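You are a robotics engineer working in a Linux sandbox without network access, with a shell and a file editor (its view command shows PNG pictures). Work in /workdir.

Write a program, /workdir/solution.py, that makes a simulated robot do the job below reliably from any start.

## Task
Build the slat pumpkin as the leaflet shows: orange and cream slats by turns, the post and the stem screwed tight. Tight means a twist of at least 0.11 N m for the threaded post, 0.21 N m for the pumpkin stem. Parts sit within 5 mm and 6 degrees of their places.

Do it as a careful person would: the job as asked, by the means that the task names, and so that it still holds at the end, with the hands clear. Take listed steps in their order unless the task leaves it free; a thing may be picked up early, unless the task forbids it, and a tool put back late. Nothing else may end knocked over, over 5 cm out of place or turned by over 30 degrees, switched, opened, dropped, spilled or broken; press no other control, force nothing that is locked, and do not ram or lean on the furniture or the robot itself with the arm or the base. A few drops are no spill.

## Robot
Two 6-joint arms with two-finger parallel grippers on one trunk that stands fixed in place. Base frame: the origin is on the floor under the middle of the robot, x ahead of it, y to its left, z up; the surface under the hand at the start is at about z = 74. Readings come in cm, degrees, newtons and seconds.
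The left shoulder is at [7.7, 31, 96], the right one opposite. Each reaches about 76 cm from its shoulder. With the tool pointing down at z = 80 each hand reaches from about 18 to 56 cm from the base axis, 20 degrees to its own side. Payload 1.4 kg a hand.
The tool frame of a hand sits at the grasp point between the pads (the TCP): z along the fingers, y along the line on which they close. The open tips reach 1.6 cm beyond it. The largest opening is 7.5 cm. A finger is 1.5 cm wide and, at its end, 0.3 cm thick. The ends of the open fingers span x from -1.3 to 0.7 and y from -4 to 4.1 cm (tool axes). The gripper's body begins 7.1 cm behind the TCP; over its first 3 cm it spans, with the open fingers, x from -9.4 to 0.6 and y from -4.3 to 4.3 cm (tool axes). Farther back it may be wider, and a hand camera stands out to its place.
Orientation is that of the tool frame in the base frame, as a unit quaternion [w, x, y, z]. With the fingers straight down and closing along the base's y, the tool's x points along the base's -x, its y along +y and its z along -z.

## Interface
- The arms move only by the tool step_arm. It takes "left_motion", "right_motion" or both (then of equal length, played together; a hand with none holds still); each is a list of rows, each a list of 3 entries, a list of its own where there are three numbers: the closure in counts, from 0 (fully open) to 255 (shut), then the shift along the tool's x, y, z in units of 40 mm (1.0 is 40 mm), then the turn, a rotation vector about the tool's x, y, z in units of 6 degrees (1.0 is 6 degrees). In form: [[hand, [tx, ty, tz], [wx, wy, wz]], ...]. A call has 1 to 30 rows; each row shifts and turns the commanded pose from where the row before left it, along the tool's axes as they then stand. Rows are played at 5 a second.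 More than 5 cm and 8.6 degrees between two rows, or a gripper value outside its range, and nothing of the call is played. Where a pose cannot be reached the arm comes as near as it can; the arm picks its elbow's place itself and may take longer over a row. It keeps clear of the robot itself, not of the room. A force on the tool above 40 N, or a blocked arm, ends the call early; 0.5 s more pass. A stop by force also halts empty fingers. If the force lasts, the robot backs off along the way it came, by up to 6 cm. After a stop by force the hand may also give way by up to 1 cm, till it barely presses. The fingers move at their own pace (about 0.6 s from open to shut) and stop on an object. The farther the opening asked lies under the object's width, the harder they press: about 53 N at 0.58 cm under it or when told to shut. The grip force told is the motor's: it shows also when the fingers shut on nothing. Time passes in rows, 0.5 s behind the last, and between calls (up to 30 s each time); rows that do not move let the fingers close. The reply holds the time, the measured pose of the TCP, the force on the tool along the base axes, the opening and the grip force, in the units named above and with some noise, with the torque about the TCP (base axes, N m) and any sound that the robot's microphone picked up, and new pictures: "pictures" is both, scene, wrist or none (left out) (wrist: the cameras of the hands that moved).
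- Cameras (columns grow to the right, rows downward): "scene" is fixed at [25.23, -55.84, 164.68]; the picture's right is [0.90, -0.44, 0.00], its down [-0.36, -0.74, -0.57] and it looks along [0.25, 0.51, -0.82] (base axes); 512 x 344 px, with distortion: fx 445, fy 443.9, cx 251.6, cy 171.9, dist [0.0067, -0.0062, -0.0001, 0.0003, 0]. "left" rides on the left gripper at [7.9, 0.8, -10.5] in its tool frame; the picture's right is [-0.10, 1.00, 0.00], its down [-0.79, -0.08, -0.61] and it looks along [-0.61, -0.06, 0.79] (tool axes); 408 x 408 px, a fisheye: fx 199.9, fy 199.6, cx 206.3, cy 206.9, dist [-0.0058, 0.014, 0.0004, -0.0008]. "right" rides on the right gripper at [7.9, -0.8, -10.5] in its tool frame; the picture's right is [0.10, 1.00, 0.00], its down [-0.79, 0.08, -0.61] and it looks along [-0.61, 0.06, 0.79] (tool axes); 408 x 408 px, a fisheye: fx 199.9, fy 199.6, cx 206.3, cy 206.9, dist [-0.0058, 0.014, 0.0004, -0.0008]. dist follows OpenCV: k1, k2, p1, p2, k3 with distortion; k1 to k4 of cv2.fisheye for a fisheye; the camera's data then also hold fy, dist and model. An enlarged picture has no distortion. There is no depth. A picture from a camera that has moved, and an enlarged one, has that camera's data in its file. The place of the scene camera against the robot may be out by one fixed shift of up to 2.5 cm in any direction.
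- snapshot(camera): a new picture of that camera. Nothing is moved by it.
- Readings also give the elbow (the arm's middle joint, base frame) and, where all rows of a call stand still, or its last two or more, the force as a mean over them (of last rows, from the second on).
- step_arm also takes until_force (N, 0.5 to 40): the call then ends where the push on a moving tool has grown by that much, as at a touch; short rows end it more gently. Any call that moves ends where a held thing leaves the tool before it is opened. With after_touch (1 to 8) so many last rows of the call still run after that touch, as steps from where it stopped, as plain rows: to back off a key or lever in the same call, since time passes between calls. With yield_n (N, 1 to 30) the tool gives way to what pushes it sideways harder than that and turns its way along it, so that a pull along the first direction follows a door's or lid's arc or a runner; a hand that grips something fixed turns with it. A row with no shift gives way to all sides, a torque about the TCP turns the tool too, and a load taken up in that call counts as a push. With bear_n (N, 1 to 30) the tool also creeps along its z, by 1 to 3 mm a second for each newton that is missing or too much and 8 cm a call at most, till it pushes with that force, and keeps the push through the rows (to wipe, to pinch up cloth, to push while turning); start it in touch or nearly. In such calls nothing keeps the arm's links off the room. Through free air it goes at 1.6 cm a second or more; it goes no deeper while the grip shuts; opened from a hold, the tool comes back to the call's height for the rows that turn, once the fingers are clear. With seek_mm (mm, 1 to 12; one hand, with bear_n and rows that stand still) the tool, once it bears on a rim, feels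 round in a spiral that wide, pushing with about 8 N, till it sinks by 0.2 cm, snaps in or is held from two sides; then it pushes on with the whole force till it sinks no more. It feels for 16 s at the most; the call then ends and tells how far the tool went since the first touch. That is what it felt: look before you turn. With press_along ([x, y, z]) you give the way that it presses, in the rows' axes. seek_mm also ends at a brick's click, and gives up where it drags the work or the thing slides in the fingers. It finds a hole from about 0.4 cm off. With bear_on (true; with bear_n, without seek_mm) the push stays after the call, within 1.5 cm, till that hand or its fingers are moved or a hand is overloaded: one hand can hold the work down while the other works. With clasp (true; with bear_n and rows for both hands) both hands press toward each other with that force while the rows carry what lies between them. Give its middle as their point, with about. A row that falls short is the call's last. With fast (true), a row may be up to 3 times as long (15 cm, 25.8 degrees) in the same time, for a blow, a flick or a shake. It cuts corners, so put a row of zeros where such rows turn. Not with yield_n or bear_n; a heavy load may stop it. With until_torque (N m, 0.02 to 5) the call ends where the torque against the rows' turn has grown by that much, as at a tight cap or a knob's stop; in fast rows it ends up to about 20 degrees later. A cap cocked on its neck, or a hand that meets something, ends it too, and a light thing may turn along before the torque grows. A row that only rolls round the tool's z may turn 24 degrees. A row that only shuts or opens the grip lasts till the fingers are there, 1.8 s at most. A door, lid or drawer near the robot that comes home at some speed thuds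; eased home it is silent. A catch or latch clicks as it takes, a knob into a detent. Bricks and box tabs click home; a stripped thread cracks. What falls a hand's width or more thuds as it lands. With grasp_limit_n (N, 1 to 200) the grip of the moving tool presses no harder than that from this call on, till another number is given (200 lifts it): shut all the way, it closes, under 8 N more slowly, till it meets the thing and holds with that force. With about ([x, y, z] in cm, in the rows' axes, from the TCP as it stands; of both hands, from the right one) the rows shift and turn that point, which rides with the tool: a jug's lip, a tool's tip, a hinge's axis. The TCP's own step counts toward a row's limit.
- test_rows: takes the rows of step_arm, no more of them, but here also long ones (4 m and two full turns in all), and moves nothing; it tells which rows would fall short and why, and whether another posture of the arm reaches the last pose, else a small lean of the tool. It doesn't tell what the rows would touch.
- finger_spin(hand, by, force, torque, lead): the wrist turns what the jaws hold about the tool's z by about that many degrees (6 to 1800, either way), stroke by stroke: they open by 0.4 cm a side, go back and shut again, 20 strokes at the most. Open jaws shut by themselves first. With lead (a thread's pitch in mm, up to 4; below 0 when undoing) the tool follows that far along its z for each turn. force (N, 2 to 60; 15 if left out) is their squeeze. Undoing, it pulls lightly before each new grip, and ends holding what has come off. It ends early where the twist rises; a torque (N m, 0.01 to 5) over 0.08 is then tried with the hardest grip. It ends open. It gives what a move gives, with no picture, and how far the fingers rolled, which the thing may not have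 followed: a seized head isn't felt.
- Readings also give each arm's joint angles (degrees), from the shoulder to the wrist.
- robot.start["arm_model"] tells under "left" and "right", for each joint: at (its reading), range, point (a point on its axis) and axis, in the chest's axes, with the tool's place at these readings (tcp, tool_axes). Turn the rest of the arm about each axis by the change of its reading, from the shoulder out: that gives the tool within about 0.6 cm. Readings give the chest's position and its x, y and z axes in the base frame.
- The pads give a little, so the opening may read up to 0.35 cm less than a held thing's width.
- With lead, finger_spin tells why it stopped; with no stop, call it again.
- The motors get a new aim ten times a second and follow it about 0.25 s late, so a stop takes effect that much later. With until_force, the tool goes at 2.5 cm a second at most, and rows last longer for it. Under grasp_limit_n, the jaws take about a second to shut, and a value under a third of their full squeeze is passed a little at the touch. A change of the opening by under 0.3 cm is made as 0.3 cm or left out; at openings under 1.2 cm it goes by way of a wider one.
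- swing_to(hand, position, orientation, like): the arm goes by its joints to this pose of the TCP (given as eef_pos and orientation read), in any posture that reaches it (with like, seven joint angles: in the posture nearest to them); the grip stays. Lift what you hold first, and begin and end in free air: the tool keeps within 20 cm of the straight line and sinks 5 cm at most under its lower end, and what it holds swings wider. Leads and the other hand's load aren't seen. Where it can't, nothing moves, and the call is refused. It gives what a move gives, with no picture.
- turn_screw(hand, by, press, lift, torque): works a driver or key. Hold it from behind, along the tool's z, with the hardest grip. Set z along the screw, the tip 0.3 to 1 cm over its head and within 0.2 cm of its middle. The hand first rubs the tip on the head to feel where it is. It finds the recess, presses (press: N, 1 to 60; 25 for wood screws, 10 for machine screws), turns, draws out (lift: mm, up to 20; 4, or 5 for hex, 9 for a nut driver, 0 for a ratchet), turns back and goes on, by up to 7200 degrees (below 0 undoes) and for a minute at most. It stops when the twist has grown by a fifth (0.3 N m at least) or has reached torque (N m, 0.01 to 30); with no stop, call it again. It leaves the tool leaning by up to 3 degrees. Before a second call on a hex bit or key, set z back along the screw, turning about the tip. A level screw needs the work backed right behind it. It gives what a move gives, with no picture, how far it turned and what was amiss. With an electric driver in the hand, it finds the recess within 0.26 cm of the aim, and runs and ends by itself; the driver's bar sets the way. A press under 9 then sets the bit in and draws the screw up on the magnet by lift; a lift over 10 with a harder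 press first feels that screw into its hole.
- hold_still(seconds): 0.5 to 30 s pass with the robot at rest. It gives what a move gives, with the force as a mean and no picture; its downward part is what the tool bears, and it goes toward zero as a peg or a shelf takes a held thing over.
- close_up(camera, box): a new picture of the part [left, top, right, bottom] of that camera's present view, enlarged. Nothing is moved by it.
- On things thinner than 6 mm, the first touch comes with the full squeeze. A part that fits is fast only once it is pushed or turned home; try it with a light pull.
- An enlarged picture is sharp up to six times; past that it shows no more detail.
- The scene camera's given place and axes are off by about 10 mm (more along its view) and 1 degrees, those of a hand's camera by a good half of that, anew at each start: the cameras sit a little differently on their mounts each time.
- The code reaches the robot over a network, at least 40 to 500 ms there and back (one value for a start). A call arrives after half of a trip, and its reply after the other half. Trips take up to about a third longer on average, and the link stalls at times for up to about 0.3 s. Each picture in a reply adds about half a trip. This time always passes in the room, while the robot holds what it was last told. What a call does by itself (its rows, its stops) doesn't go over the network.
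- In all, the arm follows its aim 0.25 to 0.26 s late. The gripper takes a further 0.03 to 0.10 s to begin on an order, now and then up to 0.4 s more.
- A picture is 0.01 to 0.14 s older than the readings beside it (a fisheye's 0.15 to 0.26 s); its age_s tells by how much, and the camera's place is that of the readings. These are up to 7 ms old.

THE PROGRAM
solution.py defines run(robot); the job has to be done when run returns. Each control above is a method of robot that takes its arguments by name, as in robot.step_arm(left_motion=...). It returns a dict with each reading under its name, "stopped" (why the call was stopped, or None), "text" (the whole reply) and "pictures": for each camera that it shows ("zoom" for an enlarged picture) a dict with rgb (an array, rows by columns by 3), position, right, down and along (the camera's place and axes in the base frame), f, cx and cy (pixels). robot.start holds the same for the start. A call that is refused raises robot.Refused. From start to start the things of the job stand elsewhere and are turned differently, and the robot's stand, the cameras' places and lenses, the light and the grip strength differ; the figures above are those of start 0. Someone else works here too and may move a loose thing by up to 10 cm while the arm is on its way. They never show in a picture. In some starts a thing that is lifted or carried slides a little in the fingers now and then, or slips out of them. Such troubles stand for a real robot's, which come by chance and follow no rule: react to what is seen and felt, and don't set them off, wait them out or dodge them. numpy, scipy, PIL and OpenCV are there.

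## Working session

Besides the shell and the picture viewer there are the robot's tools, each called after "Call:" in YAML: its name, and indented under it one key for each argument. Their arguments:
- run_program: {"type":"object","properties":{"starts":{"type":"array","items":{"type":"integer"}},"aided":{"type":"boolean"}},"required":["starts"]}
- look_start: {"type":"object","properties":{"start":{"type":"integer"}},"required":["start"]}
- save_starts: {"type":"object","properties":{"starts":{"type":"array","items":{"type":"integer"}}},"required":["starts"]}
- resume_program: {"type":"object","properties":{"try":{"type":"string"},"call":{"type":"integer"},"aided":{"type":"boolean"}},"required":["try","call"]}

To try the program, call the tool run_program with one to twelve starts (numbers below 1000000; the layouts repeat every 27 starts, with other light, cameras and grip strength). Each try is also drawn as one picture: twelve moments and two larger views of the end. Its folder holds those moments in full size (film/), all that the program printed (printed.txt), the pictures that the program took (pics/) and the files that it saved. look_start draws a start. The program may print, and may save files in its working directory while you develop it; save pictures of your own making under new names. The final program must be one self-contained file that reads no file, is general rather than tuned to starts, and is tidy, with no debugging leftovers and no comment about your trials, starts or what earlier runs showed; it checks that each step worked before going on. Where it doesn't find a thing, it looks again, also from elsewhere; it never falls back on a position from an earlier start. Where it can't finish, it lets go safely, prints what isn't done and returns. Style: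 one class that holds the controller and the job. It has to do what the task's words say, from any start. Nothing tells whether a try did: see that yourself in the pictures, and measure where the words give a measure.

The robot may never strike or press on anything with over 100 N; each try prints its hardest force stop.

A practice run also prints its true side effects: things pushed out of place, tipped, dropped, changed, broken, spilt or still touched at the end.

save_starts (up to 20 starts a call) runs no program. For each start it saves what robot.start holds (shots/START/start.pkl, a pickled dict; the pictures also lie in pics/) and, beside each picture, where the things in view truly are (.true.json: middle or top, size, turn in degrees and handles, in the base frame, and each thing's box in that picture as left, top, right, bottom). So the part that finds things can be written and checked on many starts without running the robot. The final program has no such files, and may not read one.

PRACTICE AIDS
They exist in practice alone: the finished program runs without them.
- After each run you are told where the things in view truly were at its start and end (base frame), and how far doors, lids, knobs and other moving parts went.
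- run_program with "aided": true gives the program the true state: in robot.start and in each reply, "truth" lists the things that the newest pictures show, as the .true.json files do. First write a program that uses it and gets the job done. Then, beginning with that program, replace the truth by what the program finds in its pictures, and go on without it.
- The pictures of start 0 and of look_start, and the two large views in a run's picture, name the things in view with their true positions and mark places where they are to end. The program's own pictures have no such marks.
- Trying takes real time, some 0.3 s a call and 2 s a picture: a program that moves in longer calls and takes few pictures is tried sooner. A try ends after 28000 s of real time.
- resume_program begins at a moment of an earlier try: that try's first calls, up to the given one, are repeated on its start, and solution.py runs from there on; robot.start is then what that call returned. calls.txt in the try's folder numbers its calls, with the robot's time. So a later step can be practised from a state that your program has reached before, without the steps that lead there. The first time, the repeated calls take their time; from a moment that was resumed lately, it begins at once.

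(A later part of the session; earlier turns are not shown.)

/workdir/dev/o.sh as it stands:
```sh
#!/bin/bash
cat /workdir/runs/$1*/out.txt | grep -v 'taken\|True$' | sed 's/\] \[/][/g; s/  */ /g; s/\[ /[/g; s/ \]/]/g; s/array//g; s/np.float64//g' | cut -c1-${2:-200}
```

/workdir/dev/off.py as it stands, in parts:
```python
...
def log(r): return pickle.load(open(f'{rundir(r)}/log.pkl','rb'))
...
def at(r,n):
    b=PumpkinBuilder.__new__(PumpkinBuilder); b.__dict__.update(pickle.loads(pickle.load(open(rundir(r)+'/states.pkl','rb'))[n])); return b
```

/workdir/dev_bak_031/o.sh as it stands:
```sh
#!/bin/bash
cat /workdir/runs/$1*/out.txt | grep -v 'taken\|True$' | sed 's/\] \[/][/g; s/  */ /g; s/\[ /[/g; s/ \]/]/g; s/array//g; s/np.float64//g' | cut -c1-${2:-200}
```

View /workdir/m1.png

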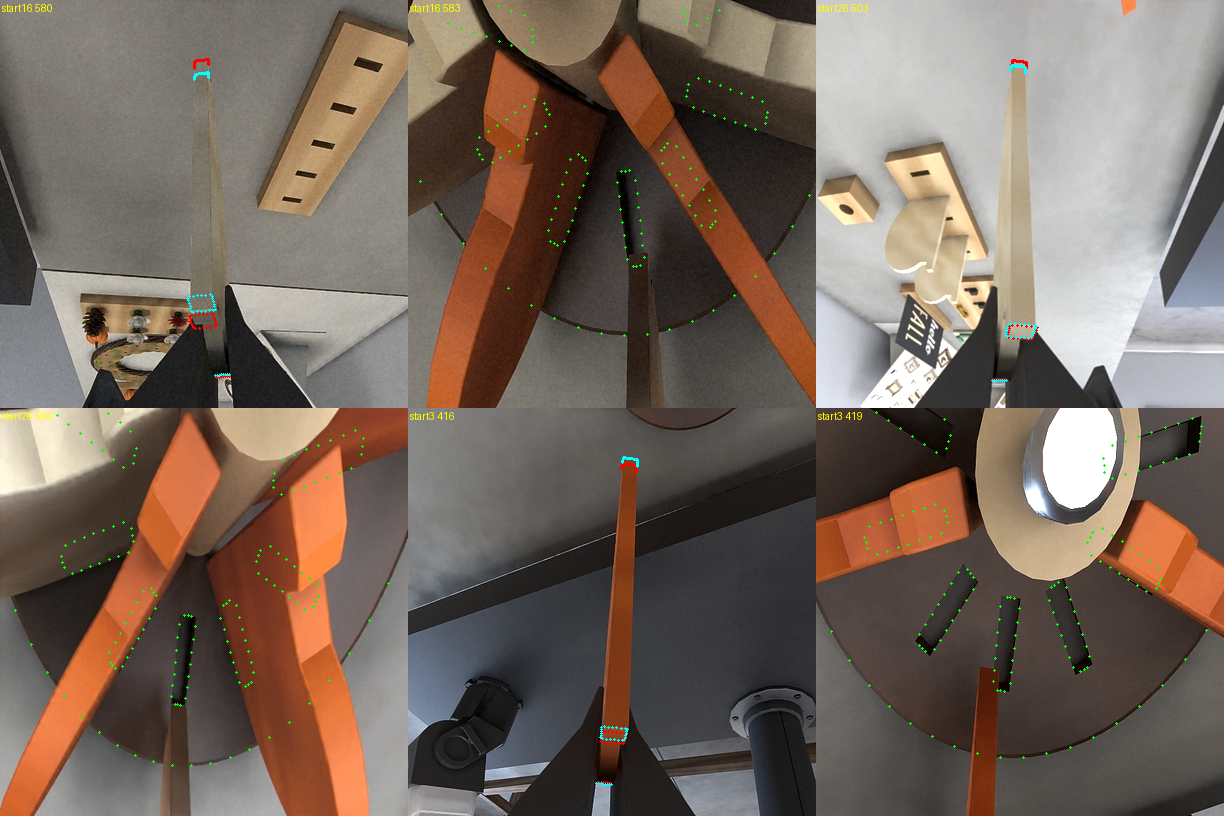

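```bash
cd /workdir/dev; python3 - <<'E'
from off import *
b=at('033_start26',505); print(b.right.limits)
for e in log('033_start26'):
    if 502<=e['n']<=517 and e['control']=='step_arm':
        a=e['arms']['right']; s=at('033_start26',e['n']).right; rows=e['kw']['right_motion']
        print(e['n'],len(rows),round(e['reply']['time'],1),'q',s.motors.round(1),'aim-q',(s.aim-s.motors).round(2),'way',s.way.astype(int),e['reply']['right_joint angles'][2],[l for l in e['reply']['text'].split('\n') if 'allow' in l])
E
```

```text
[[-148.  -88.    2.  -88.    2. -118.]
 [ 173.  118.  175.   88.  178.  118.]]
502 15 821.4 q [ 54.2  41.3  36.5  82.3  86.8 -16.2] aim-q [ 0.33 -0.14  0.5  -0.27 -0.53 -0.66] way [ 1  1 -1  1 -1 -1] 0.0 ["right joints allow a turn about the tool's z of: [140.0, -100.0]"]
505 10 824.9 q [ 54.7  58.3  37.   81.   88.6 -16.7] aim-q [ 0.1   0.22  1.22 -0.65  0.34 -0.17] way [ 1  1 -1  1  1 -1] 0.0 ["right joints allow a turn about the tool's z of: [140.0, -100.0]"]
507 7 827.2 q [ 56.3  43.9  66.7  64.9  93.9 -16. ] aim-q [ 0.47 -1.57 -0.31 -0.06  1.01  0.39] way [ 1 -1  1 -1  1  1] 0.0 ["right joints allow a turn about the tool's z of: [140.0, -100.0]"]
508 2 828.2 q [ 56.5  43.4  66.8  64.   94.6 -16.4] aim-q [ 0.24 -0.79  1.43 -1.36  0.32 -0.13] way [ 1 -1  1 -1  1 -1] 0.0 ["right joints allow a turn about the tool's z of: [140.0, -100.0]"]
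509 1 829.1 q [ 56.7  42.4  66.9  64.8  94.3 -15.6] aim-q [ 0.32 -0.34  0.66  0.48 -0.66  0.24] way [ 1 -1  1  1 -1  1] 0.0 ["right joints allow a turn about the tool's z of: [140.0, -100.0]"]
510 8 831.3 q [ 56.9  42.9  68.   62.   94.3 -16. ] aim-q [ 0.12  1.3   2.26 -1.28 -0.68 -0.24] way [ 1  1  1 -1 -1 -1] 0.0 ["right joints allow a turn about the tool's z of: [140.0, -100.0]"]
511 3 832.5 q [ 56.5  39.9  68.5  64.4  94.3 -15.8] aim-q [-0.2  -0.07  1.49  0.71 -0.7   0.29] way [-1 -1  1  1 -1  1] 0.0 ["right joints allow a turn about the tool's z of: [140.0, -100.0]"]
512 10 835.2 q [ 56.7  40.5  70.6  61.8  94.2 -16.3] aim-q [ 0.11  1.49  2.08 -1.31 -0.66 -0.12] way [ 1  1  1 -1 -1 -1] 0.0 ["right joints allow a turn about the tool's z of: [140.0, -100.0]"]
513 3 836.4 q [ 56.6  40.2  64.5  68.1  94.2 -15.9] aim-q [-0.27 -0.63  1.64 -0.24 -0.63  0.37] way [-1 -1 -1  1 -1  1] 0.0 ["right joints allow a turn about the tool's z of: [140.0, -100.0]"]
514 11 839.2 q [ 56.6  40.2  67.9  65.   94.2 -16.2] aim-q [-0.25  1.33  2.56 -1.8  -0.61 -0.22] way [-1  1  1 -1 -1 -1] 0.0 ["right joints allow a turn about the tool's z of: [140.0, -100.0]"]
515 5 840.9 q [ 56.5  40.6  58.7  74.1  94.2 -15.9] aim-q [-0.39  0.73  0.84  0.18 -0.63  0.19] way [-1  1 -1  1 -1  1] 0.0 ["right joints allow a turn about the tool's z of: [140.0, -100.0]"]
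516 9 843.3 q [ 56.4  40.2  62.   71.   94.1 -16.3] aim-q [-0.29 -0.62  2.69 -1.74 -0.53 -0.29] way [-1 -1  1 -1 -1 -1] 0.0 ["right joints allow a turn about the tool's z of: [140.0, -100.0]"]
517 3 844.5 q [ 56.6  40.2  62.2  70.7  92.5 -16.3] aim-q [-0.11 -0.45  2.53 -1.69 -0.98  0.35] way [-1 -1  1 -1 -1 -1] 0.0 ["right joints allow a turn about the tool's z of: [140.0, -100.0]"]
```

```bash
cd /workdir/dev; for s in 6 12 16 3 26 17; do echo == $s; ./o.sh 033_start$s 150 | grep 'PICKED\|held True tab\|held False tab\|INSERT\|MOVE\|FINDW\|PULL\|ONSTUD\|SLOT' | sed 's/^\[\([0-9]*\) [0-9]*\]/\1/; s/PICKED [a-z]* \([a-z]\)[a-z]* .*/\1/; s/held True tab//; s/INSERT -*1//' | awk '/ [oc]$/{printf "\n%s",$2; next} {$1=""; printf "%s",$0}'; echo; done
```

```text
== 6
 ONSTUD post
o SLOT 7 left -140 [0.02 -0.01 -0.01] -0.6 T [0.12 -0.08 -0.19] 11 10
o SLOT 9 left -69 [0.03 -0.01 0.04] -0.6 T [0.22 -0.06 -0.2] 4 5
o SLOT 1 left 3 [0.01 -0.01 0.03] -0.9 T [0.12 -0.23 -0.2] 7 7
o SLOT 3 right 77 [0.01 0.02 0.01] -0.6 T [0.23 0.21 -0.35] 5 6
o SLOT 5 right 149 [0.03 0.02 -0.05] -0.6 T [0.35 0.01 -0.34] 12 11 MOVE right [28.75 1.31] -30 to 0 MOVED [28.66 -0.41] 0
c SLOT 0 right 0 [0. 0.02 0.02] -0.8 T [0.02 0.26 -0.18] 7 6
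c SLOT 2 right 72 [0.04 -0.02 0.01] -0.7 T [0.2 0.32 -0.4] 3 2
c SLOT 4 right 144 [0. 0.02 -0.09] -0.2 T [0.26 0.05 -0.28] 11 10
c SLOT 6 left -143 [0.1 -0.03 0.07] -1.0 T [0.23 -0.08 -0.32] 12 11
c SLOT 8 left -72 [-0.01 -0.01 0.] -0.5 T [0.2 -0.06 -0.27] 6 6 PULL [71.9 -35.49 73.69] ONSTUD cap ONSTUD stem
== 12
 ONSTUD post MOVE left [28.85 0.15] -14 to 0 MOVED [28.79 0.15] 0
o SLOT 6 left -144 [0.02 -0. -0.02] -0.4 T [0.14 0.32 -0.42] 11 9
o SLOT 8 left -74 [0.02 0.01 -0.05] -0.3 T [0.48 0.13 -0.27] 3 3
o SLOT 0 left -5 [0.02 -0. -0.01] -0.4 T [0.37 -0.38 -0.14] 6 6
o SLOT 2 right 69 [0.08 0. 0.08] -0.8 T [0.55 -0.22 -0.17] 4 4
o SLOT 4 right 141 [0.03 0.01 -0.02] -0.6 T [-0.01 -0.33 -0.38] 11 10 MOVE right [27.48 -0.36] -1 to -36 MOVED [28.59 -0.08] -36
c SLOT 1 right 0 [0.05 0.01 0.02] -0.4 T [0.45 0.23 -0.06] 7 7
c SLOT 3 right 70 [0.04 -0.03 0.03] -0.5 T [0.54 -0.2 -0.18] 3 3
c SLOT 5 right 142 [0.06 0.01 0.05] -1.1 T [0.12 -0.24 -0.53] 11 10
c SLOT 7 left -144 [0.02 -0.03 -0.07] -0.2 T [0.04 0.37 -0.41] 11 10
c SLOT 9 left -72 [0.06 -0.02 -0.03] -0.2 T [0.55 0.1 -0.25] 4 4 PULL [63.08 -3.66 73.69] ONSTUD cap ONSTUD stem
== 16
 ONSTUD post
o SLOT 5 left -150 [0.94 -0.02 -0.45] -4.4 T [0.13 0.17 -0.36] 11 10
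o SLOT 7 left -80 [0.03 -0.02 -0.07] -0.3 T [0.4 0.07 -0.33] 5 4
o SLOT 9 left -10 [0.1 0.01 0.01] -0.6 T [0.26 -0.36 -0.22] 6 6
o SLOT 1 right 62 [0.08 0. 0.02] -0.6 T [0.59 -0.03 -0.24] 3 4
o SLOT 3 right 134 [0.6 0. -0.32] -3.4 T [0.24 -0.27 -0.42] 8 7 MOVE right [27.7 0.3] 28 to 0 MOVED [28.71 -0.24] 1
c SLOT 0 right 1 [0.98 0.02 -0.51] -5.7 T [0.29 0.3 -0.15] 7 7
c SLOT 2 right 73 [0.1 -0.02 -0.02] -0.7 T [0.53 -0.09 -0.23] 3 3
c SLOT 4 right 145 [0.07 0.02 -0.] -0.7 T [0.22 -0.22 -0.41] 11 9
c SLOT 6 left -142 [0.55 0.01 -0.38] -2.8 T [0.18 0.19 -0.47] 11 10
c SLOT 8 left -69 [0.71 -0.08 -0.05] -4.1 T [0.23 -0.05 -0.36] 5 10
== 3
 ONSTUD post
o SLOT 6 left -135 [-0.07 -0.02 -0.08] -0.4 T [0.16 -0.12 -0.3] 10 9
o SLOT 8 left -64 [-0.05 -0.03 -0.02] -0.2 T [0.09 -0.12 -0.3] 2 2
o SLOT 0 left 7 [-0.05 -0.03 -0.01] -0.5 T [0.01 -0.16 -0.09] 7 7
o SLOT 2 right 80 [-0.03 0.03 0.09] -1.0 T [0.17 0.13 -0.49] 4 4
o SLOT 4 right 152 [-0.27 0.02 0.2] -1.0 T [0.34 0.04 -0.44] 11 10 False [-0.04 -0.01 0.09] -0.3 T [0.39 -0.04 -0.53] 11 8
== 26
 ONSTUD post
o SLOT 6 left -151 [0.07 -0.01 -0.06] -0.8 T [0.33 0.15 -0.41] 12 11
o SLOT 8 left -81 [0.08 -0.01 -0.07] -0.5 T [0.56 -0.08 -0.28] 5 5
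o SLOT 0 left -9 [0.09 -0. -0.03] -0.7 T [0.31 -0.46 -0.15] 6 5
o SLOT 2 right 63 [0.05 -0.01 0.] -0.6 T [0.32 -0.1 -0.24] 8 9 [0.01 0. -0.01] 0.1 T [1.04 -0.19 0.81] 10 8 FINDWORK [28.36 0.45 76.4] MOVE left [24.56 -6.72] 5 to -9 MOVED [28.46 0.34] -10 SLOT 2 right 62 [-0. 0. -0.] 0.0 T [0.13 -0.08 -0.32] 6 7
o SLOT 4 right 137 [0.15 -0. 0.04] -0.6 T [0.09 -0.08 -0.23] 12 12 MOVE right [26.57 -1.17] -7 to -36 MOVED [28.82 -0.08] -36
c SLOT 1 right 0 [0. 0.01 0.02] -0.7 T [0.24 0.15 -0.25] 10 10
c SLOT 3 right 72 [0.2 -0.02 0.01] -0.7 T [0.33 -0.15 -0.22] 6 7
== 17
 ONSTUD post MOVE left [28.7 -0.21] -16 to 0 MOVED [28.82 0.4] 0
o SLOT 6 left -144 [0.07 -0.04 -0.] -0.5 T [0.23 0.19 -0.39] 11 10
o SLOT 8 left -72 [0.07 -0.05 0.02] -0.5 T [0.5 0.01 -0.31] 3 3
o SLOT 0 left 0 [0.08 -0.04 -0.01] -0.4 T [0.25 -0.35 -0.22] 7 6
o SLOT 2 right 74 [-0.03 0. -0.03] -0.5 T [0.26 0.09 -0.29] 4 5 False [-0.04 -0. 0.01] 0.2 T [0.25 0.07 -0.31] 5 5
o SLOT 4 right 149 [0.03 0.01 -0.02] -0.5 T [0.21 -0.01 -0.31] 11 10 MOVE right [26.79 1.1] 7 to 36 MOVED [28.29 -0.2] 37
c SLOT 9 right 1 [0.01 0.01 0.02] -0.5 T [0.15 0.25 -0.1] 7 7 False [-0.06 0. 0.01] 0.3 T [0.18 0.19 -0.06] 7 7
c SLOT 1 right 69 [0.04 0.02 -0.04] -0.7 T [0.34 0.05 -0.26] 3 2 False [-0.03 -0.05 0.01] 0.1 T [0.34 0.07 -0.25] 3 4
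c SLOT 3 right 141 [-0. 0.01 -0.09] -0.3 T [0.22 -0.06 -0.28] 10 9
c SLOT 5 left -146 [-0.06 -0.08 -0.01] -0.3 T [0.25 0.14 -0.36] 11 11
c SLOT 7 left -76 [0.03 -0.06 0.03] -0.6 T [0.5 -0.09 -0.4] 5 5 PULL [63.16 -22.71 73.64] ONSTUD cap ONSTUD stem
```

```bash
cd /workdir/dev; cat t46.py; python3 t46.py 033_start17 033_start26 033_start12 | cut -c1-210
```

```text
# table of insertions
from off import *
import sys,re
for r in sys.argv[1:]:
    L={e['n']:e for e in log(r)}; rows=[]
    def disc(n):
        t=[t for t in L[n]['reply'].get('truth') or [] if 'disc' in t['name']]
        return np.array(t[0]['centre'][:2]) if t else np.array([np.nan]*2)
    for l in open(rundir(r)+'/out.txt'):
        n=int(l.split()[0][1:]) if l[0]=='[' else 0
        if 'SLOT' in l: slot=l.split()[3:5]
        if '] held' in l and 'tab' in l: hd=float(re.findall(r'-?\d+\.\d*',l.split('tab')[1])[0])
        if '   . ' in l: rows.append((n,[float(x) for x in re.findall(r'-?\d+\.\d*',l.split('   . ')[1])]))
        if 'INSERT' in l:
            side=int(l.split()[3]); ok=l.split()[4]
            P=np.array([x[1] for x in rows]); P[:,1]*=side; ns=[x[0] for x in rows]
            up=[i for i in range(2,len(P)) if P[i,2]>0.7 and P[i,4]>7]
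            k=up[-1]+1; full=abs(P[-1,4])<5; j=len(P)-5 if full else len(P)-1
            print(r[:3]+r[9:],n,slot[0],slot[1][0],'%2d'%side,'h%5.2f'%hd,'pecks',len(up),'land',P[k,:3],'steps',j-k,P[j,:3],'end',P[-1,:3],'disc %.1f'%length(disc(ns[-1])-disc(ns[0])),'' if ok=='True' else 'FAIL')
            rows=[]
03317 289 6 l -1 h 0.07 pecks 2 land [-0.19 -0.06  0.08] steps 3 [ 0.02  0.76 -0.5 ] end [ 0.46  0.5  -1.25] disc 0.7 
03317 324 8 l -1 h 0.07 pecks 1 land [-0.03 -0.26  0.13] steps 5 [0.19 0.59 0.05] end [ 0.05  0.15 -0.88] disc 0.0 
03317 360 0 l  1 h 0.08 pecks 2 land [-0.05 -0.27  0.09] steps 4 [ 0.27  0.48 -0.08] end [ 0.08  0.57 -1.2 ] disc 0.5 
03317 395 2 r  1 h-0.03 pecks 1 land [-0.07 -0.07 -0.07] steps 4 [ 0.26  1.08 -0.24] end [ 0.23  0.88 -0.84] disc 0.7 FAIL
03317 412 2 r  1 h-0.04 pecks 1 land [-0.13 -0.12  0.11] steps 1 [-0.02  0.2   0.07] end [ 0.11  0.06 -1.28] disc 0.0 
03317 447 4 r  1 h 0.03 pecks 1 land [-0.24 -0.25  0.09] steps 5 [ 0.04  1.06 -0.44] end [ 0.56  0.82 -1.23] disc 0.9 
03317 503 9 r -1 h 0.01 pecks 3 land [-0.05 -0.26  0.12] steps 6 [ 0.32  1.17 -0.14] end [ 0.34  0.83 -0.73] disc 0.8 FAIL
03317 525 9 r -1 h-0.06 pecks 2 land [-0.12 -0.14  0.13] steps 4 [ 0.09  0.56 -0.23] end [ 0.03  0.27 -1.17] disc 0.1 
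03317 560 1 r  1 h 0.04 pecks 2 land [-0.11 -0.34  0.13] steps 3 [0.08 0.4  0.04] end [ 0.95  0.09 -0.05] disc 0.0 FAIL
03317 577 1 r  1 h-0.03 pecks 1 land [-0.06 -0.06  0.05] steps 1 [-0.06  0.24 -0.28] end [-0.02  0.12 -1.27] disc 0.0 
03317 611 3 r  1 h-0.00 pecks 1 land [-0.03 -0.23  0.15] steps 4 [ 0.05  0.85 -0.31] end [ 0.13  0.5  -1.2 ] disc 0.4 
03317 650 5 l -1 h-0.06 pecks 2 land [-0.2  -0.2   0.09] steps 6 [ 0.01  1.06 -0.39] end [ 0.06  0.46 -1.24] disc 0.4 
03317 684 7 l -1 h 0.03 pecks 2 land [-0.09 -0.14  0.17] steps 2 [0.05 0.27 0.13] end [ 0.05  0.08 -1.23] disc 0.0 
03326 246 6 l -1 h 0.07 pecks 1 land [-0.09 -0.23  0.1 ] steps 6 [ 0.02  1.28 -0.33] end [ 0.12  0.6  -1.25] disc 0.6 
03326 279 8 l -1 h 0.08 pecks 1 land [-0.06 -0.23  0.15] steps 3 [0.19 0.33 0.1 ] end [ 0.01  0.1  -0.8 ] disc 0.0 
03326 319 0 l  1 h 0.09 pecks 3 land [-0.15 -0.3   0.16] steps 6 [0.18 0.41 0.03] end [ 0.04  0.01 -1.13] disc 0.0 Traceback (most recent call last):
  File "/workdir/dev/t46.py", line 18, in <module>
    k=up[-1]+1; full=abs(P[-1,4])<5; j=len(P)-5 if full else len(P)-1
      ~~^^^^
IndexError: list index out of range
```

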